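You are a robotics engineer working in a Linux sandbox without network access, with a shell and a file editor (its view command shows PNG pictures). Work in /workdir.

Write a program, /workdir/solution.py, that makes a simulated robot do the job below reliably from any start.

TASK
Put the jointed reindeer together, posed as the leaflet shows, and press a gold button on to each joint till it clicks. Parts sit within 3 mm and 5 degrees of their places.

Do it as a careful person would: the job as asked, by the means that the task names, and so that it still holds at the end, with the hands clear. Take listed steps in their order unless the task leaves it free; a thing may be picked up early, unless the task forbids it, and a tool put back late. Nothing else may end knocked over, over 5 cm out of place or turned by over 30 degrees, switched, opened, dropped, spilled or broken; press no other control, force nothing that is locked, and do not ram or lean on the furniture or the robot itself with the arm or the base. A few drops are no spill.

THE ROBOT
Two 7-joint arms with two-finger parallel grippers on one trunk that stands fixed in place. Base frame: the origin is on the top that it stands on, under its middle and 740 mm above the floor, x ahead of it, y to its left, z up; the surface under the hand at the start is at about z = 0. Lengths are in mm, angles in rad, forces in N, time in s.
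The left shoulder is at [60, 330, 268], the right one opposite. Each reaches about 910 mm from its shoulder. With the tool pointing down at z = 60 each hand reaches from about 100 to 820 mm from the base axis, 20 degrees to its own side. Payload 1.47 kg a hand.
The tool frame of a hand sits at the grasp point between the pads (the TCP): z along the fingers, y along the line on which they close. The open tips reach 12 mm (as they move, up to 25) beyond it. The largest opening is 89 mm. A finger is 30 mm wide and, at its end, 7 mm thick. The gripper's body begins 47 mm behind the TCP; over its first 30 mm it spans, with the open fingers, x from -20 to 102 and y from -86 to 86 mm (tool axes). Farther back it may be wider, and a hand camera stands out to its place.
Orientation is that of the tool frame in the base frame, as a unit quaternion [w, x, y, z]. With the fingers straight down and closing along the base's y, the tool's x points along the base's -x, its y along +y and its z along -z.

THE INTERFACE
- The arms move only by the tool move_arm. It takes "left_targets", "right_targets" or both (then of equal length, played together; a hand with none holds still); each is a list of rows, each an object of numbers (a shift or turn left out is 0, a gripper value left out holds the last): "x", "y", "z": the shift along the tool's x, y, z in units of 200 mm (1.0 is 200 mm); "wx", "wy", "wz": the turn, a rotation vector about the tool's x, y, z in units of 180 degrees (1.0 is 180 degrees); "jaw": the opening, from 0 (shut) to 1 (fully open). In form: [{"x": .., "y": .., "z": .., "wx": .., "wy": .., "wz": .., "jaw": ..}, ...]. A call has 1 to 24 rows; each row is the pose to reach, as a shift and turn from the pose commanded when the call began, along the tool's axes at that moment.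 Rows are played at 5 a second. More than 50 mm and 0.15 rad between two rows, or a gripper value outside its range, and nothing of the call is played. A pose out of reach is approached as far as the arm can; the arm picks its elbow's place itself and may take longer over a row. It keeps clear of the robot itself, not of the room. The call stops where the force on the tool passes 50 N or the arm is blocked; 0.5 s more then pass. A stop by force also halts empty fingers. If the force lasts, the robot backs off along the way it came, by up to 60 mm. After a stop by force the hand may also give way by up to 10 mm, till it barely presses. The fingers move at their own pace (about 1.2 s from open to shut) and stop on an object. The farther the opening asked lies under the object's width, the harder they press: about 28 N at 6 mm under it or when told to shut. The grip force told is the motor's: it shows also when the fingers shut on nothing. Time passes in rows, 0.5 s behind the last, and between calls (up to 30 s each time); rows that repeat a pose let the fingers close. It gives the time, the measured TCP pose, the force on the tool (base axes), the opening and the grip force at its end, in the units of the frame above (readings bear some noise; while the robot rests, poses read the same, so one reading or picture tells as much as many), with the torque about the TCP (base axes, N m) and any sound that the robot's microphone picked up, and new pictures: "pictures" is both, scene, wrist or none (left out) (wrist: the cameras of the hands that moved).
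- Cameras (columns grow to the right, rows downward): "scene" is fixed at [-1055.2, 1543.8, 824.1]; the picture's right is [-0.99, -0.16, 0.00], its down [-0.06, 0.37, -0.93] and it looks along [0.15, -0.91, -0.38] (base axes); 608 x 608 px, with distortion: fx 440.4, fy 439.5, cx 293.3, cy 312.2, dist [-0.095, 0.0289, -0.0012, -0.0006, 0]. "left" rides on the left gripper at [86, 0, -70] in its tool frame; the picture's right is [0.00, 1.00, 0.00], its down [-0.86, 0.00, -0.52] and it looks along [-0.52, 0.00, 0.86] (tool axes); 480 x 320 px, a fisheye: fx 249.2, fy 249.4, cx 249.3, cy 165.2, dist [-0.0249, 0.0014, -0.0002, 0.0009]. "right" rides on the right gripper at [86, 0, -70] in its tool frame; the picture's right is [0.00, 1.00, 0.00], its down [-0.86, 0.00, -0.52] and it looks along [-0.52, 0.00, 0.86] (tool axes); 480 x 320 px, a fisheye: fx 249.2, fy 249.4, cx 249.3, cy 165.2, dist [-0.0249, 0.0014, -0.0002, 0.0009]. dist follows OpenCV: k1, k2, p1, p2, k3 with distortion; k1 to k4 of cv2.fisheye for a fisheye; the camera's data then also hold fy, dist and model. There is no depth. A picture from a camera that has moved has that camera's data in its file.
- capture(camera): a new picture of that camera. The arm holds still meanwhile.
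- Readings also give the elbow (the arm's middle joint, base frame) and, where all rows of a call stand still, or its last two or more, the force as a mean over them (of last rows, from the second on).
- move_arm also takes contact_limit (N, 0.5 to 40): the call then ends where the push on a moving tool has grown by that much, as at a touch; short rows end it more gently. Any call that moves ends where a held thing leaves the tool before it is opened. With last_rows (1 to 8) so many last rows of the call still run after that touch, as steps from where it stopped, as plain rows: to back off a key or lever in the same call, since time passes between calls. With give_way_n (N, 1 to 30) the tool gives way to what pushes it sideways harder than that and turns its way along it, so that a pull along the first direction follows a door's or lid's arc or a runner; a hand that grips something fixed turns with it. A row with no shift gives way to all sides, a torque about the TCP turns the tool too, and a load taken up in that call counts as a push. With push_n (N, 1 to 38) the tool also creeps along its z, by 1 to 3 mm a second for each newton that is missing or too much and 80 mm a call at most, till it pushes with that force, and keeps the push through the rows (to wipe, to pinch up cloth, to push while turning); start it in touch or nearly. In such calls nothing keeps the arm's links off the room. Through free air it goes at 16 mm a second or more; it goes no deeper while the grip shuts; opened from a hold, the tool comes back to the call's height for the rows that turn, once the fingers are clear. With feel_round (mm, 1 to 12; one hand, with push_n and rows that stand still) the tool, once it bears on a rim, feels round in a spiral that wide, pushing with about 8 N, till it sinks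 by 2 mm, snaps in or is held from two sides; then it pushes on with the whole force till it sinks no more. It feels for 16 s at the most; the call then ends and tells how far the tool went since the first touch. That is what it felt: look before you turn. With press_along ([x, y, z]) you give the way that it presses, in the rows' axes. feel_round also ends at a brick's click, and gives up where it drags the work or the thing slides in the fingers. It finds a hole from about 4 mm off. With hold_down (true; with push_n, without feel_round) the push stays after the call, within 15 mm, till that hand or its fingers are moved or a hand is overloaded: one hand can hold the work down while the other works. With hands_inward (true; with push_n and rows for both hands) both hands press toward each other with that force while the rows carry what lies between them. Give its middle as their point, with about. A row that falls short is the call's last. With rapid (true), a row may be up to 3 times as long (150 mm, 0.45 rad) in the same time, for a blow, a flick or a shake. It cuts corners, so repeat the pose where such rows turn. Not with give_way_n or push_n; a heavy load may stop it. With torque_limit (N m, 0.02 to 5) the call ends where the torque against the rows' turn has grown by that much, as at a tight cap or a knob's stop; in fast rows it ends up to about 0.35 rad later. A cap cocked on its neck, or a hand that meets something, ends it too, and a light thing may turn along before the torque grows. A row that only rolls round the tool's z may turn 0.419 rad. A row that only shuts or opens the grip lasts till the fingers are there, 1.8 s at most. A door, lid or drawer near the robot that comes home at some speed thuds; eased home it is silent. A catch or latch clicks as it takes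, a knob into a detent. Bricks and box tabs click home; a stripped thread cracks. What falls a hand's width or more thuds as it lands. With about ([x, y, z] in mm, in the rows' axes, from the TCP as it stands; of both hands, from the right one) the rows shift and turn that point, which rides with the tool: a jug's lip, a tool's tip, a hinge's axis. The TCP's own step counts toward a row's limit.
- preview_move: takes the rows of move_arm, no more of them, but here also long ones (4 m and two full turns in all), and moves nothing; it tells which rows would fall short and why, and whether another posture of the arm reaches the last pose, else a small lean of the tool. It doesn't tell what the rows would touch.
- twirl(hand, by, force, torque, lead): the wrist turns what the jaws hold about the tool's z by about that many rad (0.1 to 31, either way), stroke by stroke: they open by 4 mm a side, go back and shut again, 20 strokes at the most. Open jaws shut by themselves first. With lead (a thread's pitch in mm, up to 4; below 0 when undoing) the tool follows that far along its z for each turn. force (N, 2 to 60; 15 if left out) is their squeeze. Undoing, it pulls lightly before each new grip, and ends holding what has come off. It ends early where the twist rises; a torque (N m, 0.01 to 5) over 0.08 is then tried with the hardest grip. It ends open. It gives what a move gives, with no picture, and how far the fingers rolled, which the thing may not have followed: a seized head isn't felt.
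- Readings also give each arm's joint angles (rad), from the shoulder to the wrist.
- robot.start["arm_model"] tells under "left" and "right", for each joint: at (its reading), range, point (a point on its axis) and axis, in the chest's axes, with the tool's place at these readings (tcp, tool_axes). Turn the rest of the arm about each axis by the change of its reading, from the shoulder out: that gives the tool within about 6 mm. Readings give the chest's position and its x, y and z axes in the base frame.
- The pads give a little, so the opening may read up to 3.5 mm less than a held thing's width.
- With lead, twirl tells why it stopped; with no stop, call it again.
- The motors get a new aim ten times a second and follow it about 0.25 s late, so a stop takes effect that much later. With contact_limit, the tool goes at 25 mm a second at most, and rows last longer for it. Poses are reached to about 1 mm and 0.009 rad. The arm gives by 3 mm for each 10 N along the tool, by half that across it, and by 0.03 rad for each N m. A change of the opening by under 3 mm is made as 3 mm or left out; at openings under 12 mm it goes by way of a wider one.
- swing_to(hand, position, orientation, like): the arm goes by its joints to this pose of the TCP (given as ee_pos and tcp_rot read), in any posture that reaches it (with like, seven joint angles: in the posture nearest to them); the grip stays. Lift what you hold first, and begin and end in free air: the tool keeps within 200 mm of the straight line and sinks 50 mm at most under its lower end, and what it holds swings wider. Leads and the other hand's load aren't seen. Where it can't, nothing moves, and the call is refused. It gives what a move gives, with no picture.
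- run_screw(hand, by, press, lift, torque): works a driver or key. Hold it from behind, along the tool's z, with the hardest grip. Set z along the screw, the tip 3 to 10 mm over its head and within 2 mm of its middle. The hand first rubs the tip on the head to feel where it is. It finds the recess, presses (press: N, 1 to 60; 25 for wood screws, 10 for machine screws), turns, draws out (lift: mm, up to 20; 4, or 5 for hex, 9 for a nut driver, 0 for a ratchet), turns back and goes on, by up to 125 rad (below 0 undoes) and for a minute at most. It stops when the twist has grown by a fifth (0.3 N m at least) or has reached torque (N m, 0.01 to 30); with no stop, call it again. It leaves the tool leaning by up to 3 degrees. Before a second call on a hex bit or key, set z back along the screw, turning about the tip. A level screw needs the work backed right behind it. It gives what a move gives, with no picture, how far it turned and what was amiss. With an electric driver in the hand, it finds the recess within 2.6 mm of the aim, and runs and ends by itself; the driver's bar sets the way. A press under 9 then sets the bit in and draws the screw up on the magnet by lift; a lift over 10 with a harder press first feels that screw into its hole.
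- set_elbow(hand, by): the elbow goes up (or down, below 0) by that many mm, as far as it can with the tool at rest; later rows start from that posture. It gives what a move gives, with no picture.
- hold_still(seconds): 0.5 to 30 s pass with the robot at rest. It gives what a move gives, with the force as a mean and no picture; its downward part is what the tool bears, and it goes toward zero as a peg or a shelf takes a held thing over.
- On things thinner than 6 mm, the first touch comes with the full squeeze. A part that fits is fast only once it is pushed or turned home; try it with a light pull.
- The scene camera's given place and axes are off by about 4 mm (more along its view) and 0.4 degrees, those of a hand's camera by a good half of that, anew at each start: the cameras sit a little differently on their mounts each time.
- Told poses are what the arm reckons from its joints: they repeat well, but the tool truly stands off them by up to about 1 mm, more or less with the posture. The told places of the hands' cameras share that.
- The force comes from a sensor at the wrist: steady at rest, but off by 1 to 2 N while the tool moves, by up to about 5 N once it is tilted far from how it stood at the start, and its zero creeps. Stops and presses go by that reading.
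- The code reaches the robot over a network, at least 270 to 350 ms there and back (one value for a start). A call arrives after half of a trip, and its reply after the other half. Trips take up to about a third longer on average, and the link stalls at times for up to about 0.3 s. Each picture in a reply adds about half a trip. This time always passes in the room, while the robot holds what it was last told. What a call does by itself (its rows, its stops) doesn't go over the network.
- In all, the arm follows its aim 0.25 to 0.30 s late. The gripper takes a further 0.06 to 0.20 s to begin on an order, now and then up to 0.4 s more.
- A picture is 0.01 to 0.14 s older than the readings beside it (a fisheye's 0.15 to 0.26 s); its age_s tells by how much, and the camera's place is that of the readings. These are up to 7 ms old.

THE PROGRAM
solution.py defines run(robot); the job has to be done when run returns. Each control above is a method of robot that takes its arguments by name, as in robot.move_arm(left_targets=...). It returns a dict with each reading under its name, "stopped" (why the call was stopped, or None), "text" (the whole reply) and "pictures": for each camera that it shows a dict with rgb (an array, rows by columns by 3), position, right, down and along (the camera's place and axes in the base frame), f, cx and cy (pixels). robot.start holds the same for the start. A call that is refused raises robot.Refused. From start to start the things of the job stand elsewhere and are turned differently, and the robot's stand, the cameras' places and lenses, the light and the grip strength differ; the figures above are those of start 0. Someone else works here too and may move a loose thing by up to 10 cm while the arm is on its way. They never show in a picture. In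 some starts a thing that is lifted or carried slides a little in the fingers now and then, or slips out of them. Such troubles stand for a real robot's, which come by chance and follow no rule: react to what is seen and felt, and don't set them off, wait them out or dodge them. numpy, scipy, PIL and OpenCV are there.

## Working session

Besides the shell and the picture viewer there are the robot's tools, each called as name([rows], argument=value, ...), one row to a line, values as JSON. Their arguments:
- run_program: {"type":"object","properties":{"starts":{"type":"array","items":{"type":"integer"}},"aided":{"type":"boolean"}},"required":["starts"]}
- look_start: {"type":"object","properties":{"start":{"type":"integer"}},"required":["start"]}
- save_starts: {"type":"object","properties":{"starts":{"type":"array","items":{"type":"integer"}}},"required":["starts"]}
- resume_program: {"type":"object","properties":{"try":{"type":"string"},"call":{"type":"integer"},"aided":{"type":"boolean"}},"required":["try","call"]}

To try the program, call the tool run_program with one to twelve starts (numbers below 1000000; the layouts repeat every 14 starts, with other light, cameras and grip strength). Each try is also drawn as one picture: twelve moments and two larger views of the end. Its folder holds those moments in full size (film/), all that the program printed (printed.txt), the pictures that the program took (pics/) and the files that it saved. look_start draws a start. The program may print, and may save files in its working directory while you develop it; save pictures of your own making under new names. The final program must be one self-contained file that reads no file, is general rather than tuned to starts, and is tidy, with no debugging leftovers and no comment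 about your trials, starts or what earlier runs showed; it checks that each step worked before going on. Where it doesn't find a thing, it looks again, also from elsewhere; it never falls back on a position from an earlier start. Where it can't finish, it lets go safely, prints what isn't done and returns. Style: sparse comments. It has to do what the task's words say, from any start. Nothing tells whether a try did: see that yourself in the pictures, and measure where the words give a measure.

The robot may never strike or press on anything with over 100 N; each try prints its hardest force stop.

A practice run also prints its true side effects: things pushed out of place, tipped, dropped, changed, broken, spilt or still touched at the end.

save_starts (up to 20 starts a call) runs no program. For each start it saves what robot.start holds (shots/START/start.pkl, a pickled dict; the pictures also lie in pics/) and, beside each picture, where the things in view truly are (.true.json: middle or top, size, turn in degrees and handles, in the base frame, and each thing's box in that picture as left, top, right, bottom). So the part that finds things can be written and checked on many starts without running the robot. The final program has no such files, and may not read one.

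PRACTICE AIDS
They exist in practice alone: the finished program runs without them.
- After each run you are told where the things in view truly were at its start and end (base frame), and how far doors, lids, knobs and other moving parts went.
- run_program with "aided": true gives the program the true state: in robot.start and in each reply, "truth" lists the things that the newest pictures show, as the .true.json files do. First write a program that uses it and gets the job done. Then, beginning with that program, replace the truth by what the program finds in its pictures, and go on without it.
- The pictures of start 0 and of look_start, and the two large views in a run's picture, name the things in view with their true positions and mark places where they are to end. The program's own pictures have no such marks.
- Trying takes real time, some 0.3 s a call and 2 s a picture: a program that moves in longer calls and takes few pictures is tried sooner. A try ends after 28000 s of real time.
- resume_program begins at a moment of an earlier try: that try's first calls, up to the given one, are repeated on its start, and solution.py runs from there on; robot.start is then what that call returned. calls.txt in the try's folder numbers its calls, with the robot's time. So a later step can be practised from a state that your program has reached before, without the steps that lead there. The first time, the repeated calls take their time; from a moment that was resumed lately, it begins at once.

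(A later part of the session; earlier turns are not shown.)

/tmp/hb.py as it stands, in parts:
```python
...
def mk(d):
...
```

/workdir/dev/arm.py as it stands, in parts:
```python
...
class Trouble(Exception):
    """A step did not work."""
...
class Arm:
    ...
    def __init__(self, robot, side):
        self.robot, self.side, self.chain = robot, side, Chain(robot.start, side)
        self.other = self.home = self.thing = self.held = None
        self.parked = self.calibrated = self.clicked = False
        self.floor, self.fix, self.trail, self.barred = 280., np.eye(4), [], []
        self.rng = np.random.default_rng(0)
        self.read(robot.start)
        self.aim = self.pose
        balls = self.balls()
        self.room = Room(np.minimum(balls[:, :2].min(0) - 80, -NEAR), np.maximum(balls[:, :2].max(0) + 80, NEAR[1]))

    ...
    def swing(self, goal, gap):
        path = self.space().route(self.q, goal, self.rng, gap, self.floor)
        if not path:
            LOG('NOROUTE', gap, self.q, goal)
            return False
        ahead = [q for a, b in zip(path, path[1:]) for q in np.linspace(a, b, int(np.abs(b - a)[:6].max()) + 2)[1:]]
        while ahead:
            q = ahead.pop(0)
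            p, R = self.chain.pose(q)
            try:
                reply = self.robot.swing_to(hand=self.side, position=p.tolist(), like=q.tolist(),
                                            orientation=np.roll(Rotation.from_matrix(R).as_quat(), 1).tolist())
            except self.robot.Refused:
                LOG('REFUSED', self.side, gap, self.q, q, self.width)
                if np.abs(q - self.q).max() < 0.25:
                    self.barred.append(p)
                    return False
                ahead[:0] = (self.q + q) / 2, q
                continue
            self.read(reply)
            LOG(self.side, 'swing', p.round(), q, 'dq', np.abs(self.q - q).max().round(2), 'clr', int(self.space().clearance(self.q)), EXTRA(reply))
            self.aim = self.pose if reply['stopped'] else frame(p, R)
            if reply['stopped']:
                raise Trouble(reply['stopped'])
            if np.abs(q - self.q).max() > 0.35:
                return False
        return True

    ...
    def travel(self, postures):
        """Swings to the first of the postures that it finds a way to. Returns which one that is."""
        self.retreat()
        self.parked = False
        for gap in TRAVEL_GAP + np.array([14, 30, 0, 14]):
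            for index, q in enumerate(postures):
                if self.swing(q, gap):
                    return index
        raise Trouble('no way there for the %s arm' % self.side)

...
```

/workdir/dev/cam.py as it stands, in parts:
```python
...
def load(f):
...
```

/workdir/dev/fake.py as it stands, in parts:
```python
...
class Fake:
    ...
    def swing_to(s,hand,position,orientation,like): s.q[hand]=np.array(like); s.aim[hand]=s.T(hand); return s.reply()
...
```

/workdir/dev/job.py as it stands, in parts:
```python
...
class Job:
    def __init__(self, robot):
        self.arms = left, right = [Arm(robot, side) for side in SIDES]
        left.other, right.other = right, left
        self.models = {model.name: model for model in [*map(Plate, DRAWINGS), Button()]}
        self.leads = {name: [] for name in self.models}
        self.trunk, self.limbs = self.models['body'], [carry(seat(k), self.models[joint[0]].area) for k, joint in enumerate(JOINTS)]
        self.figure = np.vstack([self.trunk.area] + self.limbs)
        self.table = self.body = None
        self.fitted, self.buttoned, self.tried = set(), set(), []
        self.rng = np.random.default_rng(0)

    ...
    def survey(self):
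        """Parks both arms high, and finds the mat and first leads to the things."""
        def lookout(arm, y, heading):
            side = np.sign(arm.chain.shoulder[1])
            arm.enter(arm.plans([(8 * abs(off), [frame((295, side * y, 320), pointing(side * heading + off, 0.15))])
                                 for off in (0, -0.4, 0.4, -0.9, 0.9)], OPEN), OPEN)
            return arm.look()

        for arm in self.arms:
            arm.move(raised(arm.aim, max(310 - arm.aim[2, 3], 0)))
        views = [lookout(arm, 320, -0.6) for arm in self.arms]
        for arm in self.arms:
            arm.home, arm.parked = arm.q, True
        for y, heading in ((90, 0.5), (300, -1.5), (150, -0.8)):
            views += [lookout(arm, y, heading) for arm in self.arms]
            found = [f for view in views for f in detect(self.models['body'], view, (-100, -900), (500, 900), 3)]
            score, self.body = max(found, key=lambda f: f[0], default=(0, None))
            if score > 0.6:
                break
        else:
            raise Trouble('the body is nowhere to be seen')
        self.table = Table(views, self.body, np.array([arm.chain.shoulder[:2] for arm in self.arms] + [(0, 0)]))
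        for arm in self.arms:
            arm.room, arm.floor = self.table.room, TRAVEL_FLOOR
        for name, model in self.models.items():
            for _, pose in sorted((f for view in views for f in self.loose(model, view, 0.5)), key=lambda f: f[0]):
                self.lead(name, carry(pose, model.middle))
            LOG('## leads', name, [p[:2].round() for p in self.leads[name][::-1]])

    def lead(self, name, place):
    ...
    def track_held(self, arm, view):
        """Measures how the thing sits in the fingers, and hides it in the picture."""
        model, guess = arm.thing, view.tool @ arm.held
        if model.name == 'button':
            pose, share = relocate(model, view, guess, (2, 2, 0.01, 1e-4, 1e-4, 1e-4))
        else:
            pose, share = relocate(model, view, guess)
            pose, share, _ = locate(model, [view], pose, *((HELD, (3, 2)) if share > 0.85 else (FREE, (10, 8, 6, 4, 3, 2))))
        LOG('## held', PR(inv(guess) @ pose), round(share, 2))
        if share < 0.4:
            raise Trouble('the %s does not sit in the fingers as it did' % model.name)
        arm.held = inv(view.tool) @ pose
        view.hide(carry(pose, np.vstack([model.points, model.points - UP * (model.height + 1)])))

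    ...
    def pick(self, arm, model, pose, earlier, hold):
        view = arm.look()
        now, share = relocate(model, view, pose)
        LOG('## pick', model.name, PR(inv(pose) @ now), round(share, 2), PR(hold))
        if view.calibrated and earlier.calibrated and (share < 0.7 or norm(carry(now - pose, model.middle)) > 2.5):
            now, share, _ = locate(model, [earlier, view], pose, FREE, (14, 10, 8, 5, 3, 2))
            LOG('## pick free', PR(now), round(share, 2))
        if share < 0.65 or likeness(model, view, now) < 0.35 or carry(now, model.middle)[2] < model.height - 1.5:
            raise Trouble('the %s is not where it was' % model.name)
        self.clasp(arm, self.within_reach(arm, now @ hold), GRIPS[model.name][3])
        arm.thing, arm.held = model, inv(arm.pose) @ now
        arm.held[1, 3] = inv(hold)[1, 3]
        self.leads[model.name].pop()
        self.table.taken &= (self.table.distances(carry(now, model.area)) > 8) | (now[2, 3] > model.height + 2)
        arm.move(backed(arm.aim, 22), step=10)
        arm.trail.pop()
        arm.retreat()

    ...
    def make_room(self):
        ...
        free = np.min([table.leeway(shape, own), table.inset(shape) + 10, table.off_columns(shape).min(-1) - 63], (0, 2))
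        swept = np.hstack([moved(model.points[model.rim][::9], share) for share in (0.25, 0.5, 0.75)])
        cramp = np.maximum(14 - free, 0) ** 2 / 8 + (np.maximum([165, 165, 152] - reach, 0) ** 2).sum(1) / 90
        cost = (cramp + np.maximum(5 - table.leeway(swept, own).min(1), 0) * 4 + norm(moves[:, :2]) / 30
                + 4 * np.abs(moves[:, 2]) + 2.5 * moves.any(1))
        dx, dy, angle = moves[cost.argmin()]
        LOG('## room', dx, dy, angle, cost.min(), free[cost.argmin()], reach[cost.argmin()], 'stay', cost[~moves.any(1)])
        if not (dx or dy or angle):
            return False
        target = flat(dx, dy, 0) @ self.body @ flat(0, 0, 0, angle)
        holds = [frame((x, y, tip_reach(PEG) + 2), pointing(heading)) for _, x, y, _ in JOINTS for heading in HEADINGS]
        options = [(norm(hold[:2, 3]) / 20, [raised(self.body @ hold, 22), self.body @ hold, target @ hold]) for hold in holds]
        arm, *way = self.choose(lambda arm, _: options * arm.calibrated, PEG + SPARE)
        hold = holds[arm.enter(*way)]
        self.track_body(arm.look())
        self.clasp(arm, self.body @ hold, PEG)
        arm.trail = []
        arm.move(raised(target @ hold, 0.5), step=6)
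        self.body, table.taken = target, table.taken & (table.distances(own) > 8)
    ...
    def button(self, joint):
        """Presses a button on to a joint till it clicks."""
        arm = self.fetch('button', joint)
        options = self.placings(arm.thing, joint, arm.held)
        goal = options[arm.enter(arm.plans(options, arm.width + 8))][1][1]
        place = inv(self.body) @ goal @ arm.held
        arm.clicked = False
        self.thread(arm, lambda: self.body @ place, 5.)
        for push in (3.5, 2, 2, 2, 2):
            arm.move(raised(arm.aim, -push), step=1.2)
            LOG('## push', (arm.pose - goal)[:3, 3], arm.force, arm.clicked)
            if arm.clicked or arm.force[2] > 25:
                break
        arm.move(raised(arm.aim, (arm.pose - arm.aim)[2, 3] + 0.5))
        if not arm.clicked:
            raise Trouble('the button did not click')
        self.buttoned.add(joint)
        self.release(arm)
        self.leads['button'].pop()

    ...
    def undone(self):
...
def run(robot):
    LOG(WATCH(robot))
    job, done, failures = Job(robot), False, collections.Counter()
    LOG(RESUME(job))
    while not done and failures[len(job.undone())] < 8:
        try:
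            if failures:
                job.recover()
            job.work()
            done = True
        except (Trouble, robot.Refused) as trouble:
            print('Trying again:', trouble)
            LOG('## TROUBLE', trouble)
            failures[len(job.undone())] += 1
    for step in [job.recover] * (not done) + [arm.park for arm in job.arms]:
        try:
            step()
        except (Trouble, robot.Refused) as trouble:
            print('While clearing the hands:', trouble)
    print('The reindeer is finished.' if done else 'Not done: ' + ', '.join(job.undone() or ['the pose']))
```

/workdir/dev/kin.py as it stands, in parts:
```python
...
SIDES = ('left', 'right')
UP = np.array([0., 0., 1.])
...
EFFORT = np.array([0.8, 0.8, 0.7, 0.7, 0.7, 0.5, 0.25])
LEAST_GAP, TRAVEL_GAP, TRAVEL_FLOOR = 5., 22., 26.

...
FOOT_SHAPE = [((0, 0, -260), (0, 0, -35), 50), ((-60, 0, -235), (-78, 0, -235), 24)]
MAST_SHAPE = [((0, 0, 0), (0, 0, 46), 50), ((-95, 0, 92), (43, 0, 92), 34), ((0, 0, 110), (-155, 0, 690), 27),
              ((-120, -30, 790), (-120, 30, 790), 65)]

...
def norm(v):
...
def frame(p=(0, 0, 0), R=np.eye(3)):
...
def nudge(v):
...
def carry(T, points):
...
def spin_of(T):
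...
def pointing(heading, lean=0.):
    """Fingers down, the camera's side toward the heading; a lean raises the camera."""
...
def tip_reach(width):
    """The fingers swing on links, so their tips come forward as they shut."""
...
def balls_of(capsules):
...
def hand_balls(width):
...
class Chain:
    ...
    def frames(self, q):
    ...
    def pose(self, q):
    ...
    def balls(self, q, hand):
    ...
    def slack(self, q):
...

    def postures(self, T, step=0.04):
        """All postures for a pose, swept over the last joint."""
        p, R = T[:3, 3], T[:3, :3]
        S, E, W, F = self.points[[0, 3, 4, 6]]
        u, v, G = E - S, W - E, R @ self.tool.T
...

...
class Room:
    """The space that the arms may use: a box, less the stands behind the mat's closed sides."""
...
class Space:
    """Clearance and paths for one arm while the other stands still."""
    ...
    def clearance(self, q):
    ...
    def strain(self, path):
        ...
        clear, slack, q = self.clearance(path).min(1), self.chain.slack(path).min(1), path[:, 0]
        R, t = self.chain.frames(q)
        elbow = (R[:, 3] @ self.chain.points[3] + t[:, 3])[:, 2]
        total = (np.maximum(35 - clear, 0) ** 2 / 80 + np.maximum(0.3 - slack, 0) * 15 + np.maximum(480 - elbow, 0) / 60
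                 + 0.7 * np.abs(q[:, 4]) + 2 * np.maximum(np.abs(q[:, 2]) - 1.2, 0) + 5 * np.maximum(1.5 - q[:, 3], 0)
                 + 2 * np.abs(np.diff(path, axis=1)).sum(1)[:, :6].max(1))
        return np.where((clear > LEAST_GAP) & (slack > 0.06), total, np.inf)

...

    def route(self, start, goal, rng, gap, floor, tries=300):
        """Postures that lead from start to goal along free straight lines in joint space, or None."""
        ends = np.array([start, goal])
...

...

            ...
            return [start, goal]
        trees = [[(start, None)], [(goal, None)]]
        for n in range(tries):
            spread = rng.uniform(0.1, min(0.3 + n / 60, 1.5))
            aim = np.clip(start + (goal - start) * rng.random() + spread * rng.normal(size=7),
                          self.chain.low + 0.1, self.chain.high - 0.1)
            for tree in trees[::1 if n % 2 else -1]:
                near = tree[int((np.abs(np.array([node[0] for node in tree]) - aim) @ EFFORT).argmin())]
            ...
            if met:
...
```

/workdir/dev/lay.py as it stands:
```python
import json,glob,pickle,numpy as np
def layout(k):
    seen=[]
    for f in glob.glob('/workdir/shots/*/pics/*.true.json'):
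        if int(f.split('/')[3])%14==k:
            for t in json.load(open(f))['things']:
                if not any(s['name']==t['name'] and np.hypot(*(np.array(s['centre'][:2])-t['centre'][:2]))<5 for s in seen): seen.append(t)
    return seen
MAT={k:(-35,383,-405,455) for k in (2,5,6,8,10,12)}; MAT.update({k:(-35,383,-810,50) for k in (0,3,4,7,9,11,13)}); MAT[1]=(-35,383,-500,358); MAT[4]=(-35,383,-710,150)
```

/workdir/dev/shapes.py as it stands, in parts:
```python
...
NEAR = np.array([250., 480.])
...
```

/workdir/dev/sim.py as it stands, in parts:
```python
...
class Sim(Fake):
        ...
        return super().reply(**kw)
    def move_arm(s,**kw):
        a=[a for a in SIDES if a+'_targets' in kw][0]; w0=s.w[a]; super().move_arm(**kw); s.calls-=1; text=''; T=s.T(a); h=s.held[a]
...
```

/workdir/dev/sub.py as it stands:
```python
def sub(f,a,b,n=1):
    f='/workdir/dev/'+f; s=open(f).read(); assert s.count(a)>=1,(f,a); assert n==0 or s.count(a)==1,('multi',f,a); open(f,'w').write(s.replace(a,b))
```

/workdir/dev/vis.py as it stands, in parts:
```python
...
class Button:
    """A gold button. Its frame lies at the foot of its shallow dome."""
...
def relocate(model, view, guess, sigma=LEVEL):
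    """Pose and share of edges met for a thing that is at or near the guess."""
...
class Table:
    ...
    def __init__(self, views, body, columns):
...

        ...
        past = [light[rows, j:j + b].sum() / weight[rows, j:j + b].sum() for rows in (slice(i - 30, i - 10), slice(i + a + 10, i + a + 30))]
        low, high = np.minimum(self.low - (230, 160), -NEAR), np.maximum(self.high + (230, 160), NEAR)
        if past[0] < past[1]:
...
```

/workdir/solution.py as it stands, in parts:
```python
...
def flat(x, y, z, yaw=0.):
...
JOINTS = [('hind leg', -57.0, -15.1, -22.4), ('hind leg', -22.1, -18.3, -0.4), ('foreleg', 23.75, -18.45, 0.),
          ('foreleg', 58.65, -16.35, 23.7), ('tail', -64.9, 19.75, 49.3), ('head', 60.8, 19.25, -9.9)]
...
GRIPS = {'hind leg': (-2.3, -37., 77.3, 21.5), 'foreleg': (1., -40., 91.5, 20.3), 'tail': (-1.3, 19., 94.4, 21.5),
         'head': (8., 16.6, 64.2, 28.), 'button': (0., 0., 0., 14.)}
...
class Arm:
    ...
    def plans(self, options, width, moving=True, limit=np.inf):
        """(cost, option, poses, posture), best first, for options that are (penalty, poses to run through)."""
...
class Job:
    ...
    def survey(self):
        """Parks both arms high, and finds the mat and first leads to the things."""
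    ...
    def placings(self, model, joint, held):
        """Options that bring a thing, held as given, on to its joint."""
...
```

```bash
cd /workdir; cat > /tmp/rb.py <<'EOF'
import os; os.environ['OMP_NUM_THREADS']='1'; os.environ['OPENBLAS_NUM_THREADS']='1'
import sys,re,glob,time; sys.path.insert(0,'/workdir/dev')
from fake import *
np.set_printoptions(suppress=True,precision=2,linewidth=200)
C=Fake(10).C; arr=lambda s: np.array(s.split(),float); J=[]
for p in sorted(glob.glob('/workdir/runs/02[57]*/log.txt')):
    home={};prev={};cur={};w={};room=None
    for l in open(p):
        k=re.search(r'## mat \[(.*?)\] \[(.*?)\]',l)
        if k: lo,hi=arr(k.group(1)),arr(k.group(2)); room=Room(np.minimum(lo-(230,160),(-250,-480))-(300,0),np.maximum(hi+(230,160),(250,480)),[(1,hi[0])])
        k=re.search(r'(\d+) (left|right) swing \[(.*?)\] \[(.*?)\]',l)
        if k: cur[k.group(2)]=arr(k.group(4))
        k=re.search(r'(\d+) (left|right) move .* w ([\d.]+)',l)
        if k:
            s=k.group(2)
            for t in list(cur):
                g=cur.pop(t); home.setdefault(t,g)
                if room and t in prev: J.append((p.split('/')[-2],k.group(1),t,prev[t],g,w.get(t,88),home[SIDES[t=='left']],room,lo,hi))
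                prev[t]=g
            w[s]=float(k.group(3))
rng=np.random.default_rng(0); out=[]; t0=time.time()
for r,n,s,a,b,w,oh,room,lo,hi in J:
    o=C[SIDES[s=='left']]; c,rr,_=o.balls(oh,hand_balls(88)); f=np.vstack([np.c_[c,rr],o.foot]); f[:,3]+=20*(f[:,2]>200)
    sp=Space(C[s],hand_balls(w),np.vstack([f,balls_of(MAST_SHAPE)]),room)
    for k,gap in enumerate((36,22)):
        path=sp.route(a,b,rng,gap,26)
        if path: break
    if not path: out.append([9]+[0]*4); print('fail',r,n,a,b,C[s].pose(a)[0].round(),C[s].pose(b)[0].round()); continue
    Q=np.vstack([np.linspace(x,y,15) for x,y in zip(path,path[1:])]); P,R=C[s].pose(Q)
    out.append([k,len(path),P[:,2].max()-max(P[0,2],P[-1,2]),np.arccos(-R[:,2,2].max()),np.abs(np.diff(Q,axis=0)).sum(0)@EFFORT])
    if out[-1][2]>400 and len(sys.argv)>1: print('high',r,n,w,a,b,P[0].round(),P[-1].round(),round(out[-1][2]))
o=np.array(out); m=(o[:,1]>2)
print(len(o),'direct',(o[:,1]==2).sum(),'second',(o[:,0]==1).sum(),'fail',(o[:,0]==9).sum(),'cpu',round(time.time()-t0))
for nm,c in (('rise',2),('tilt',3),('len',4)): print(nm,np.percentile(o[m,c],[25,50,75,90,95,99]))
EOF
python3 /tmp/rb.py v
```

```text
high 025_start7 120 29.2 [ 1.33 -0.45 -1.2   2.77  2.43 -0.67 -2.13] [ 1.17 -0.59 -0.54  2.91 -0.    0.85 -1.89] [ 251. -359.   62.] [ 212. -136.  105.] 454
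high 025_start7 431 14.0 [ 0.88  0.67  1.71  2.68  2.18 -0.85  1.78] [-1.87  0.57  1.81  2.72  2.29 -0.77  2.2 ] [ -85. -151.   62.] [ 259. -408.   65.] 463
high 025_start8 400 14.0 [ 0.75 -0.73  1.26  2.82 -2.16 -0.87  2.61] [ 0.51  0.18  0.57  2.39 -0.17  0.61  2.67] [-81. 195.  63.] [259. -49.  63.] 970
fail 025_start8 493 [ 0.34 -1.01 -0.23  2.54 -0.13  1.46 -0.38] [ 1.38 -0.53  1.15  2.72  0.35  1.25  2.65] [ 295. -321.  319.] [ -80. -203.   87.]
high 027_start11 137 20.5 [ 0.91 -0.3  -0.47  2.88 -0.26  0.55  0.06] [ 1.02 -0.49 -1.15  2.81  2.4  -0.69 -2.61] [ 311. -193.   61.] [ 225. -407.   62.] 490
high 027_start11 306 26.9 [ 2.01 -0.78 -1.16  2.84 -0.41  1.23 -2.25] [ 2.97 -0.15 -0.62  2.73  2.97 -0.54 -2.77] [ 114. -168.   88.] [ -58. -191.   63.] 689
high 027_start12 119 34.8 [-0.86 -0.75  1.49  2.48 -2.55 -1.02 -1.43] [ 2.01 -0.56 -1.2   2.81  2.32 -0.73 -2.25] [209. 180. 105.] [226. 241.  61.] 607
high 027_start12 493 13.6 [ 0.68  0.43  1.79  2.69  2.43 -0.68  2.61] [ 0.57  0.46  0.71  2.08  2.7  -0.75  2.13] [ -66. -156.   63.] [218.  -3.  64.] 848
high 027_start12 516 70.4 [ 0.74  0.35  0.82  1.87  2.52 -1.11 -1.31] [ 1.82  0.41  0.97  2.48  2.58 -1.07  0.15] [210.  48. 194.] [ -55. -196.   88.] 778
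high 027_start20 376 70.1 [ 1.8  -0.1  -0.88  2.2   0.18  1.2  -2.29] [ 1.88 -0.45  0.59  2.77  0.05  0.97  2.37] [264.   9. 195.] [-109. -141.  108.] 890
high 027_start20 395 13.9 [ 2.4  -0.51 -0.19  3.05 -0.17  0.6  -2.4 ] [ 1.51  0.13 -0.27  2.42  0.06  0.59  2.18] [ -90. -148.   63.] [199.  70.  66.] 608
high 027_start20 509 13.9 [ 2.16 -0.15  0.15  2.82  0.36  1.04  0.25] [ 1.3   0.05 -0.42  2.53  0.1   1.17  0.07] [-98. 240.  50.] [200. 137.  65.] 717
high 027_start22 274 14.0 [ 1.41 -0.24  0.96  2.79  0.48  1.12  0.07] [ 0.56 -0.23  0.41  2.81  0.48  1.1   0.28] [ -97. -238.   53.] [ 111. -139.   67.] 928
high 027_start22 359 70.4 [ 2.12 -0.41  0.61  2.84 -0.04  1.13  2.65] [ 2.58 -0.37 -1.19  2.8   2.49 -0.58 -2.49] [ -72. -210.   87.] [ 137. -165.   50.] 622
high 027_start22 526 26.8 [ 1.18 -0.48 -0.16  2.84  0.09  1.04 -2.68] [ 0.73 -0.78  1.28  2.83 -2.12 -0.91  2.49] [147. 129. 107.] [-81. 198.  61.] 811
high 027_start22 541 14.0 [ 0.73 -0.78  1.28  2.83 -2.12 -0.91  2.49] [ 0.61 -0.08  0.61  2.66  0.08  0.54  0.96] [-81. 198.  61.] [187.  -2.  66.] 662
high 027_start22 731 14.0 [ 2.68 -0.64 -0.61  3.07 -0.56  0.7  -1.88] [ 1.83  0.19 -0.63  2.39  0.19  0.6  -2.4 ] [-80. 156.  62.] [221. -69.  63.] 829
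605 direct 438 second 11 fail 1 cpu 148
rise [  0.04  37.49 129.36 357.03 682.2  903.32]
tilt [0.45 0.78 1.07 1.47 2.21 2.94]
len [ 3.26  4.47  5.7   7.37  8.8  11.01]
```

```bash
cd /workdir/dev; cp kin.py /tmp/kin_old.py; python3 - <<'EOF'
from sub import sub
sub('kin.py', """    def postures(self, T, step=0.04):""", """    def elbow(self, q):
        \"\"\"The elbow's height, and how far it is swivelled from the top about the line from shoulder to wrist.\"\"\"
        R, t = self.frames(q)
        elbow, wrist = (R[..., k, :, :] @ self.points[k] + t[..., k, :] - self.shoulder for k in (3, 4))
        a, b = np.cross(wrist, elbow), np.cross(wrist, UP)
        return elbow[..., 2] + self.shoulder[2], np.arctan2(norm(np.cross(a, b)), (a * b).sum(-1))

    def postures(self, T, step=0.04):""")
sub('kin.py', """        R, t = self.chain.frames(q)
        elbow = (R[:, 3] @ self.chain.points[3] + t[:, 3])[:, 2]
""", """        elbow, swivel = self.chain.elbow(q)
""")
sub('kin.py', "(clear > LEAST_GAP) & (slack > 0.06), total", "(clear > LEAST_GAP) & (slack > 0.06) & (swivel < SWIVEL), total")
sub('kin.py', "LEAST_GAP, TRAVEL_GAP, TRAVEL_FLOOR = 5., 22., 26.", "LEAST_GAP, TRAVEL_GAP, TRAVEL_FLOOR, SWIVEL = 5., 22., 26., 0.9")
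sub('kin.py', """        trees = [[(start, None)], [(goal, None)]]
        for n in range(tries):
            spread = rng.uniform(0.1, min(0.3 + n / 60, 1.5))
            aim = np.clip(start + (goal - start) * rng.random() + spread * rng.normal(size=7),
                          self.chain.low + 0.1, self.chain.high - 0.1)
""", """        aims = start + (goal - start) * rng.random((30000, 1)) + rng.uniform(0.15, 0.9, (30000, 1)) * rng.normal(size=(30000, 7))
        (p, R), (elbow, swivel) = self.chain.pose(aims), self.chain.elbow(aims)
        stray = np.abs(p[:, 2] - 100) / 100 + 3 * R[:, 2, 2] + (np.abs(aims[:, None] - ends) @ EFFORT).sum(1) / 3
        order = np.argsort(stray)
        order = order[((self.chain.slack(aims) > 0.1) & (elbow > 445) & (swivel < SWIVEL) & (p[:, 2] > floor + 20))[order]]
        aims = aims[order[np.geomspace(600, len(order) + 599, 1500).astype(int) - 600]]
        trees = [[(start, None)], [(goal, None)]]
        for n, aim in enumerate(aims[self.clearance(aims) > gap]):
""")
sub('kin.py', """gap, floor, tries=300):
        \"\"\"Postures that lead from start to goal along free straight lines in joint space, or None.\"\"\"""", """gap, floor):
        \"\"\"Postures that lead from start to goal along free straight lines in joint space, or None.

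        Ways that keep the hand low and pointing down are tried first.\"\"\"""")
EOF
python3 /tmp/rb.py v
```

```text
fail 025_start8 400 [ 0.75 -0.73  1.26  2.82 -2.16 -0.87  2.61] [ 0.51  0.18  0.57  2.39 -0.17  0.61  2.67] [-81. 195.  63.] [259. -49.  63.]
fail 025_start8 539 [ 1.41 -0.24  0.96  2.8   0.48  1.12  0.06] [ 1.11 -0.18 -0.13  2.79  0.39  1.05  0.39] [ -94. -242.   51.] [ 108. -128.   66.]
high 027_start12 119 34.8 [-0.86 -0.75  1.49  2.48 -2.55 -1.02 -1.43] [ 2.01 -0.56 -1.2   2.81  2.32 -0.73 -2.25] [209. 180. 105.] [226. 241.  61.] 445
fail 027_start22 359 [ 2.12 -0.41  0.61  2.84 -0.04  1.13  2.65] [ 2.58 -0.37 -1.19  2.8   2.49 -0.58 -2.49] [ -72. -210.   87.] [ 137. -165.   50.]
fail 027_start22 541 [ 0.73 -0.78  1.28  2.83 -2.12 -0.91  2.49] [ 0.61 -0.08  0.61  2.66  0.08  0.54  0.96] [-81. 198.  61.] [187.  -2.  66.]
605 direct 438 second 15 fail 4 cpu 316
rise [  0.    19.86  61.52  97.47 123.52 339.88]
tilt [0.32 0.64 0.78 0.94 1.08 1.99]
len [3.04 4.02 4.99 6.31 7.09 8.89]
```

```bash
cd /workdir; cat > /tmp/hb3.py <<'EOF'
import sys; sys.path.insert(0,'/tmp')
from hb import *
np.set_printoptions(suppress=True,precision=2,linewidth=200)
D=pickle.load(open('/tmp/hb.pkl','rb')); m=Button()
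H=inv(frame((0,0,tip_reach(14)-m.height+2.5),pointing(0))); out=[]
for r,n,t,d in D:
    v=mk(d); g=v.tool@H
    P,sh=relocate(m,v,g,(2,1,.01,1e-4,.25,1e-4)); o=inv(g)@P
    P2,sh2=relocate(m,v,g,(2,2,.01,1e-4,1e-4,1e-4)); o2=inv(g)@P2
    ends=carry(o,[(0,0,0),(0,0,-8.3)])[:,0]
    out.append((np.abs(ends).max(),r,n,ends,round(spin_of(o)[1],2),round(sh,2),'|',o2[:2,3],round(sh2,2),(t-(0,0,22.7)).round(1)))
out.sort(key=lambda x:-x[0])
for o in out[:26]: print(*o[1:])
print(np.percentile([o[0] for o in out],[50,75,90]))
EOF
python3 /tmp/hb3.py; cat runs/0{14,15,16,17,18,19,20,21,22,25,27}*/log.txt | grep -E "## (push|thread)" | tr -d '[]' | awk '/thread/{n=0;next}{n++; if($NF=="True") c[n]++; if(n==1&&$NF!="True") print "first no click", $0} END{for(k in c) print k,c[k]}'; cat runs/02[57]*/log.txt | grep "## push" | grep True | tr -d '[]' | awk '{printf "%s/%s ", $7,$10}'
```

```text
027_start12 303 [4.83 0.02] 0.62 0.86 | [0.44 0.19] 0.86 [0.1 1.  1.2]
027_start13 403 [ 4.79 -0.13] 0.63 0.81 | [0.28 0.11] 0.8 [-0.6 -0.2  0.8]
027_start11 379 [ 4.03 -0.68] 0.6 0.82 | [-0.27  0.06] 0.76 [-0.5 -0.3  0.5]
027_start22 296 [ 3.95 -0.92] 0.63 0.86 | [-0.52  0.16] 0.89 [-0.7  0.6  0.2]
027_start20 286 [ 3.91 -1.14] 0.65 0.83 | [-0.75 -0.1 ] 0.78 [-0.  -0.2 -0.3]
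027_start22 542 [ 1.38 -3.64] 0.65 0.83 | [-0.57  3.45] 0.55 [-0.6 -0.1 -4.4]
027_start22 424 [-2.06 -3.49] 0.17 0.63 | [-3.03  0.25] 0.84 [ 0.4 -0.3 -3.4]
027_start22 586 [2.91 0.43] 0.3 0.73 | [ 1.21 -0.28] 0.61 [ 3.   0.4 -1.2]
027_start11 413 [1.3  1.88] -0.07 1.0 | [ 1.38 -0.51] 0.97 [-0.2  0.1  0.4]
022_start2 348 [1.22 1.84] -0.07 0.73 | [ 0.71 -0.04] 0.66 [-0.1 -0.7  0.1]
022_start2 441 [0.45 1.83] -0.17 0.54 | [ 0.87 -0.05] 0.51 [ 1.3 -0.  -0.5]
027_start11 409 [0.61 1.82] -0.15 0.78 | [ 1.05 -0.29] 0.81 [ 0.3 -0.   1. ]
027_start22 583 [1.7  0.38] 0.16 0.75 | [ 0.87 -0.2 ] 0.73 [ 2.3 -0.4 -1.6]
022_start2 351 [1.05 1.66] -0.07 0.72 | [ 1.39 -0.63] 0.67 [-0.2  0.2  0.5]
027_start11 382 [-1.56 -1.17] -0.05 1.0 | [-1.43 -0.09] 1.0 [-0.2  0.7 -1.4]
027_start9 373 [1.18 1.46] -0.03 0.97 | [ 1.13 -0.01] 0.97 [ 0.6 -0.2  0.3]
027_start11 477 [0.89 1.44] -0.07 0.89 | [0.65 0.12] 0.81 [0.1 0.1 0.6]
022_start2 320 [0.94 1.41] -0.06 0.74 | [1.03 0.05] 0.74 [-0.8  0.2  0.4]
022_start1 451 [0.98 1.37] -0.05 0.89 | [ 0.94 -0.17] 0.88 [-1.2  0.9 -0.3]
027_start13 490 [0.96 1.36] -0.05 0.91 | [1.01 0.1 ] 0.91 [ 0.4 -0.3  0.4]
016_start4 358 [0.56 1.33] -0.09 0.86 | [ 0.65 -0.26] 0.72 [-0.4 -0.2  0.1]
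022_start1 333 [1.02 1.25] -0.03 0.89 | [1.05 0.1 ] 0.85 [ 0.6 -0.3  0.2]
027_start13 486 [0.73 1.25] -0.06 0.89 | [0.89 0.04] 0.83 [ 1.9 -0.2 -0.2]
022_start1 302 [0.72 1.24] -0.06 0.88 | [0.45 0.21] 0.68 [-0.8  0.1  0.3]
022_start1 454 [0.9  1.22] -0.04 0.91 | [ 0.8  -0.25] 0.79 [-0.6 -0.8  0.3]
027_start12 539 [0.62 1.2 ] -0.07 0.77 | [1.01 0.19] 0.71 [ 0.5 -0.1 -0.4]
[0.55 0.89 1.34]
first no click   66  285 ## push -0.22  0.56  0.1  -0.9 -2.3  6.8  snap
first no click   70  322 ## push 0.65 0.59 0.3  -1.4 -2.5  7.5  snap
first no click   78  380 ## push  0.58 -0.27 -0.   0.6 2.4 7.   snap
first no click  106  540 ## push  0.05 -0.46 -0.4  -0.9  3.9  9.2  snap
first no click  114  594 ## push  0.29 -0.61  0.3  -0.3  3.1  7.8  snap
first no click  119  647 ## push  0.39  0.14 -0.    0.7 -1.8  6.4  snap
first no click   75  278 ## push  0.64 -0.21  0.2  -3.2 -0.2  7.1  snap
first no click   77  310 ## push 0.74 0.05 0.1  -2.4  0.2 10.6  snap
first no click   79  339 ## push 0.69 0.66 0.1  -2.  -0.1 10.7  snap
first no click   93  401 ## push 0.84 0.3  0.1  -1.1  0.1 12.8  snap
first no click  105  462 ## push  0.82 -0.49  0.2  -2.7  0.1  9.5  snap
first no click  117  512 ## push -0.12 -0.28  0.7  -1.7  0.8 10.3  snap
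first no click   70  272 ## push -0.09 -0.2   0.3  -0.9 -1.2  6.5  snap
first no click   72  303 ## push 0.88 0.29 0.2  -3.  -0.4  7.8  snap
first no click   75  335 ## push 0.03 0.68 0.1  -1.3 -0.7  8.   snap
first no click   78  366 ## push -0.03  0.37 -0.1  -1.7 -0.3  8.   snap
first no click   81  398 ## push 0.17 0.16 0.1  -1.2  0.2  6.3  snap
first no click   91  460 ## push -0.04 -0.29  0.3  -1.9  0.   7.5  snap
first no click   65  313 ## push -0.1   0.25  0.2  -0.8 -0.6  5.1  snap
first no click   69  350 ## push  0.4  -0.37  0.   -1.1  3.4  6.4  snap
first no click   41  104 ## push -1.47  0.21  1.1  -0.8  2.   6.6 False
first no click   48  307 ## push -0.07 -1.58  1.1  0.2 1.6 6.6 False
first no click   50  338 ## push  0.74 -1.36  1.3  -0.6  2.2  5.9 False
first no click   71  378 ## push -1.48  1.26  1.3   1. -2.  7. False
first no click   78  431 ## push -0.69  0.91  0.9   0.7 -2.   7.2 False
first no click   88  487 ## push  0.94 -2.49  1.3  0.8 1.4 6.9 False
first no click   76  406 ## push  0.48 -0.95  1.   0.4 1.6 6.4 False
first no click   80  440 ## push -0.75  1.01  1.   -1.  -2.5  7.7 False
first no click  108  569 ## push  0.57 -1.23  1.3  0.5 1.3 6.7 False
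first no click   74  401 ## push -1.02  2.17  1.2  -0.3 -1.5  6.5 False
first no click  125  429 ## push -1.32  2.22  1.6  -1.6 -2.9 12.2 False
first no click  131  506 ## push  0.82 -1.24  0.8  -1.8  2.1  7.4 False
first no click  153  547 ## push  1.01 -2.79  0.8  -2.   1.6  9.8 False
first no click  155  591 ## push  0.9  -0.67 -0.2  -1.2  4.4 10.6 False
first no click  159  632 ## push  1.21 -1.48  0.8  0.4 2.  7.2 False
first no click  171  737 ## push -0.49 -1.06  1.8  -1.1  3.1  6.9 False
1 63
2 13
0.2/7.4 0.4/5.9 -0.1/10.9 -0.1/7.8 -0./10.3 -0.1/7.3 0.4/5.7 0./9.4 -0./10.5 0.2/5.9 0.3/6.9 0.3/9. 0.1/4.9 0.4/7.3 0.2/9. -1.2/8.2 0.1/7.1 -0./7.3 -0.1/7.5 0.2/4.4 -0.2/6.9 0.5/6.8 0.7/5. 0.4/6.3 -0.2/6.4 0.5/6.7 -0.1/6.8 -0.1/2.3 0.2/8. 0.2/8.6 -0.2/8.8 -0./11.1 -0./9.3 0.5/6. 0.5/6. 0.4/5.3 -0.2/6.1 0.1/9.4 -0.2/11.2 -0.9/13.1 0.8/6.7 0.7/9.9 -0.1/6.3 0.2/6.8 -0./6.3 0.2/7.7 0.3/7.5 -0./9.5 
```

```bash
cd /workdir/dev; python3 - <<'EOF'
from sub import sub
sub('kin.py', "def route(self, start, goal, rng, gap, floor):", "def route(self, start, goal, rng, gap, floor, known=()):")
sub('kin.py', "are tried first.", "are tried first, postures known from earlier ways last.")
sub('kin.py', "enumerate(aims[self.clearance(aims) > gap]):", "enumerate([*aims[self.clearance(aims) > gap], *np.repeat(known, 2, 0)]):")
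sub('kin.py', """((0, 0, 110), (-155, 0, 690), 27),
              ((-120, -30, 790), (-120, 30, 790), 65)]""", """((0, 0, 110), (-100, 0, 485), 27),
              ((-110, 0, 520), (-155, 0, 690), 42), ((-120, -30, 790), (-120, 30, 790), 95)]""")
sub('vis.py', "np.minimum(self.low - (230, 160), -NEAR), np.maximum(self.high + (230, 160), NEAR)", "np.minimum(self.low - (230, 145), -NEAR), np.maximum(self.high + (230, 145), NEAR)")
sub('arm.py', "self.floor, self.fix, self.trail, self.barred = 280., np.eye(4), [], []", "self.floor, self.fix, self.trail, self.barred, self.passed = 280., np.eye(4), [], [], []")
sub('arm.py', "self.rng, gap, self.floor)", "self.rng, gap, self.floor, self.passed[:-30:-1])")
sub('arm.py', """            return False
        ahead =""", """            return False
        self.passed += path
        ahead =""")
sub('arm.py', "TRAVEL_GAP + np.array([14, 30, 0, 14])", "TRAVEL_GAP + np.array([14, 0, 0, -6])")
sub('job.py', """        if share < 0.4:
            raise Trouble('the %s does not sit in the fingers as it did' % model.name)""", """        if share < 0.4 or (model.name == 'button' and norm((pose - guess)[:3, 3]) > 1.7):
            raise Trouble('the %s has slid in the fingers' % model.name)""")
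sub('job.py', """        for push in (3.5, 2, 2, 2, 2):""", """        for push in (3.5, 1.5, 1.5, 1.5):""")
sub('job.py', "arm.force[2] > 25:", "arm.force[2] > 9.5 + 2 * self.failures[len(self.undone())]:")
sub('job.py', """            self.lead(name, carry(pose, model.middle))
            grips =""", """            self.leads[name].insert(0, carry(pose, model.middle))
            grips =""")
sub('job.py', """        self.leads[model.name].pop()
        self.table""", """        self.leads[model.name].pop(0)
        self.table""")
sub('job.py', "self.fitted, self.buttoned, self.tried = set(), set(), []", "self.fitted, self.buttoned, self.tried, self.failures = set(), set(), [], collections.Counter()")
sub('job.py', "job, done, failures = Job(robot), False, collections.Counter()", "job, done = Job(robot), False")
sub('job.py', "while not done and failures[", "while not done and job.failures[")
sub('job.py', "            if failures:", "            if job.failures:")
sub('job.py', "            failures[len(job.undone())] += 1", "            job.failures[len(job.undone())] += 1")
sub('sim.py', """    def move_arm(s,**kw):""", """    def swing_to(s,**kw):
        a=kw['hand']; h=s.held[a]
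        if h and os.environ.get('SLIDE') and h[0][0]!='button' and len(h)==2:
            v=np.array([s.rng.uniform(-4,4),0,s.rng.uniform(-4,1),0,s.rng.uniform(-.15,.15)*(s.rng.random()<.5),s.rng.uniform(-.06,.06)]); print('slide',h[0][0],v.round(2),file=s.log)
            s.held[a]=(h[0],frame((0,0,23))@nudge(v)@frame((0,0,-23))@h[1],1)
        return super().swing_to(**kw)
    def move_arm(s,**kw):""")
EOF
SLIDE=1 bash two.sh "2 0" "5 10"; for k in 2 0 5 10; do grep -A1 slide /tmp/fake/$k/sim.txt | grep -v "^--" | paste - -; done
```

```text
      1 --- seed 2
      1 The reindeer is finished.
      1     calls 498 snaps 12 cpu 102
      1 --- seed 0
      1 The reindeer is finished.
      1     calls 495 snaps 12 cpu 119
      1 --- seed 5
      1 The reindeer is finished.
      1     calls 494 snaps 12 cpu 134
      1 --- seed 10
      8 Trying again: the hind leg cannot be brought to its place
      1 Not done: hind leg, foreleg, foreleg, tail, head, button on the hind leg, button on the hind leg, button on the foreleg, button on the foreleg, button on the tail, button on the head
      1     calls 569 snaps 0 cpu 68
slide hind leg [-2.8   0.   -0.88  0.   -0.    0.03]	release hind leg 0.42
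slide hind leg [ 2.81  0.   -3.21  0.   -0.    0.01]	release hind leg 0.21
slide foreleg [-1.76  0.    0.74  0.   -0.    0.02]	release foreleg 0.30
slide foreleg [ 0.29  0.   -1.11  0.   -0.11  0.04]	release foreleg 0.13
slide tail [ 3.04  0.   -1.54  0.    0.   -0.03]	release tail 1.08
slide head [-3.83  0.   -2.17  0.   -0.03 -0.04]	release head 0.77
slide hind leg [ 1.15  0.   -0.35  0.    0.05 -0.06]	release hind leg 0.43
slide hind leg [-0.25  0.   -0.48  0.   -0.   -0.04]	release hind leg 0.29
slide foreleg [ 2.57  0.   -0.66  0.    0.    0.03]	release foreleg 0.33
slide foreleg [ 0.38  0.   -3.32  0.    0.   -0.  ]	release foreleg 0.12
slide tail [ 2.68  0.   -2.38  0.    0.   -0.05]	release tail 1.49
slide head [-2.65  0.   -0.75  0.    0.   -0.01]	release head 0.64
slide hind leg [ 1.4   0.   -3.34  0.    0.1  -0.01]	release hind leg 1.19
slide hind leg [-1.07  0.    0.79  0.   -0.   -0.01]	release hind leg 0.36
slide foreleg [-0.8   0.   -0.69  0.    0.    0.02]	release foreleg 0.27
slide foreleg [ 0.29  0.   -3.37  0.   -0.05 -0.02]	release foreleg 0.14
slide tail [ 0.8   0.   -3.55  0.   -0.    0.06]	release tail 2.65
slide head [-2.12  0.   -0.96  0.   -0.    0.05]	release head 0.66
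slide hind leg [ 2.19  0.   -0.13  0.    0.07  0.05]	release hind leg 0.26
slide hind leg [-1.22  0.   -2.77  0.    0.01  0.01]	release hind leg 84.89
slide hind leg [ 0.86  0.   -3.8   0.   -0.12  0.03]	release hind leg 87.25
slide hind leg [ 2.82  0.   -1.81  0.    0.06 -0.03]	release hind leg 86.34
slide hind leg [-3.54  0.   -0.47  0.    0.1  -0.02]	release hind leg 87.19
slide hind leg [ 0.59  0.   -2.6   0.   -0.09 -0.01]	release hind leg 85.94
slide hind leg [ 2.41  0.   -0.16  0.   -0.   -0.03]	release hind leg 84.64
slide hind leg [-2.37  0.   -1.81  0.   -0.    0.03]	release hind leg 88.39
slide hind leg [-1.06  0.   -3.2   0.    0.   -0.  ]	release hind leg 86.23
slide hind leg [ 3.37  0.   -1.58  0.    0.   -0.02]	release hind leg 87.17
slide hind leg [ 2.2   0.   -1.2   0.   -0.    0.02]	release hind leg 88.16
slide hind leg [ 3.82  0.   -1.16  0.    0.12  0.  ]	release hind leg 87.91
slide hind leg [ 0.13  0.    0.88  0.   -0.13 -0.03]	release hind leg 85.20
slide hind leg [ 3.99  0.    0.83  0.    0.11 -0.  ]	release hind leg 85.23
slide hind leg [-1.6   0.   -3.15  0.   -0.   -0.04]	release hind leg 85.94
slide hind leg [ 1.61  0.   -1.81  0.   -0.07  0.05]	release hind leg 88.91
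slide hind leg [-2.2   0.   -0.54  0.    0.13 -0.02]	release hind leg 86.49
slide hind leg [-0.7   0.   -1.75  0.   -0.09 -0.01]	release hind leg 86.41
slide hind leg [ 3.21  0.   -2.53  0.    0.    0.01]	release hind leg 85.93
slide hind leg [-2.41  0.   -2.53  0.    0.04  0.03]	release hind leg 86.84
slide hind leg [-2.04  0.   -1.55  0.   -0.12 -0.03]	release hind leg 84.92
slide hind leg [-3.27  0.   -2.35  0.   -0.11  0.05]	release hind leg 87.53
slide hind leg [-3.76  0.   -0.77  0.   -0.   -0.04]	release hind leg 86.46
slide hind leg [-3.73  0.   -0.13  0.    0.    0.03]	release hind leg 86.64
slide hind leg [ 3.54  0.   -0.83  0.    0.   -0.02]	release hind leg 87.32
```

```bash
cd /workdir/dev; grep -E "## (room|cal)" /tmp/fake/10/log.txt | head -5 | cut -c1-170; grep -h "## room" ../runs/02[57]*/log.txt | cut -c12-120 | awk '{print $3,$4,$5,substr($6,1,5),substr($7,1,5),$8,$9,$10}' | paste - -; cat > /tmp/t6.py <<'EOF'
import sys; sys.path.insert(0,'/workdir/dev')
import os; os.chdir('/tmp')
from sim import *
S=runpy.run_path('/workdir/solution.py')
r=Sim(int(sys.argv[1])); job=S['Job'](r); job.survey()
for x,y,yaw in eval(sys.argv[2]):
    job.body=flat(x,y,4,np.radians(yaw)); print(x,y,yaw,end=': ')
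    for j in range(6):
        m=job.models[JOINTS[j][0]]; o=[]
        for arm in job.arms:
            for h in (0,np.pi):
                pl=arm.plans(job.placings(m,j,inv(S['grip'](m,h))),GRIPS[m.name][3]+8,False); o.append('%2d'%pl[0][0] if pl else ' -')
        print(' '.join(o),end=' | ')
    print()
EOF
python3 /tmp/t6.py 10 "[(192,-23,-91),(208,-15,-91),(220,-15,-91),(240,-15,-91),(213,-4,-63),(230,-4,-63),(206,10,-98)]"; python3 /tmp/t6.py 0 "[(278,-386,-92),(286,-379,-118),(273,-383,-101),(255,-383,-101)]"
```

```text
  25   38 ## cal left [-1.02 -1.14 -1.76] [ 0.71 -1.24  0.31] 0.9991941982272361 [-2.1, 0.0, 2.1]
  26   54 ## cal right [-0.03  1.47  0.86] [-1.78 -2.25 -1.35] 0.999231950844854 [2.1, -0.0, -2.1]
  29   54 ## room 0.0 0.0 0.0 2.8092681675940163 15.231546211727817 [291.72 244.13 136.1 ] stay [2.81]
72.0 16.0 0.0 5.017 16.12 [260.75 307.56 149.71]	0.0 0.0 0.0 0.083 17.08 [261.15 306.91 149.26]
88.0 -24.0 0.0 5.607 16.78 [664.41 162.55 386.71]	0.0 0.0 0.0 0.025 16.28 [663.85 163.5 386.78]
0.0 0.0 0.0 1.563 12.64 [288.65 272.62 141.04]	72.0 -24.0 -0.24 6.093 14.56 [661.16 161.94 384.31]
0.0 0.0 0.0 0.108 14.56 [660.95 161.87 384.04]	72.0 16.0 0.0 5.013 16.12 [260.84 307.46 149.79]
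0.0 0.0 0.0 0.088 17.88 [260.22 307.66 149.17]	64.0 -8.0 0.0 4.866 15.23 [656.24 160.58 383.15]
0.0 0.0 0.0 0.151 15.23 [655.91 161.31 383.2	0.0 0.0 0.0 0.413 34.52 [264.15 284.95 145.9
0.0 0.0 0.0 1.888 12.0 [288.9 272.51 140.82]	72.0 -16.0 0.0 4.962 21.80 [656.6 164.43 399.95]
0.0 0.0 0.0 0.0 21.67 [657.51 165.51 400.56]	
192 -23 -91:  5 13  5 13 |  -  -  -  - |  6  -  7  - |  0  7  2  9 |  9  0  9  0 |  8  0  9  0 | 
208 -15 -91:  0  9  0  8 |  3  -  2  - |  2  -  2  - |  0  7  2  9 |  9  0  9  0 |  8  0  8  0 | 
220 -15 -91:  0  8  0  8 |  0  -  0  - |  0  -  0  - |  0  7  2  9 |  9  0  9  0 |  8  0  8  0 | 
240 -15 -91:  0  8  0  8 |  0 16  0 16 |  0 16  0 16 |  0  7  1  9 |  9  0  9  0 |  8  0  8  0 | 
213 -4 -63:  6  -  6  - |  3  -  3  - |  0  7  0  7 |  0  7  1  9 | 10  0  9  0 |  8  0  8  0 | 
230 -4 -63:  1  -  0  - |  0  -  0  - |  0  7  0  7 |  0  7  1  8 |  9  0  9  0 |  9  0  9  0 | 
206 10 -98:  1  9  0  8 |  1 10  0 10 |  7  -  7  - |  2  9  3 11 |  9  0  9  0 |  8  0  8  0 | 
278 -386 -92:  -  -  2 10 |  -  -  2  - |  -  -  2 13 |  -  -  2  9 |  -  - 11  2 |  -  - 10  1 | 
286 -379 -118:  -  -  2 10 |  -  -  1 10 |  -  -  2  - |  -  -  2 14 |  -  -  -  3 |  -  - 10  1 | 
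273 -383 -101:  -  -  2 10 |  -  -  2  - |  -  -  2  - |  -  -  2  9 |  -  - 12  2 |  -  -  9  1 | 
255 -383 -101:  -  -  2 10 |  -  -  4  - |  -  -  3  - |  -  -  2  9 |  -  - 11  2 |  -  - 10  2 | 
```

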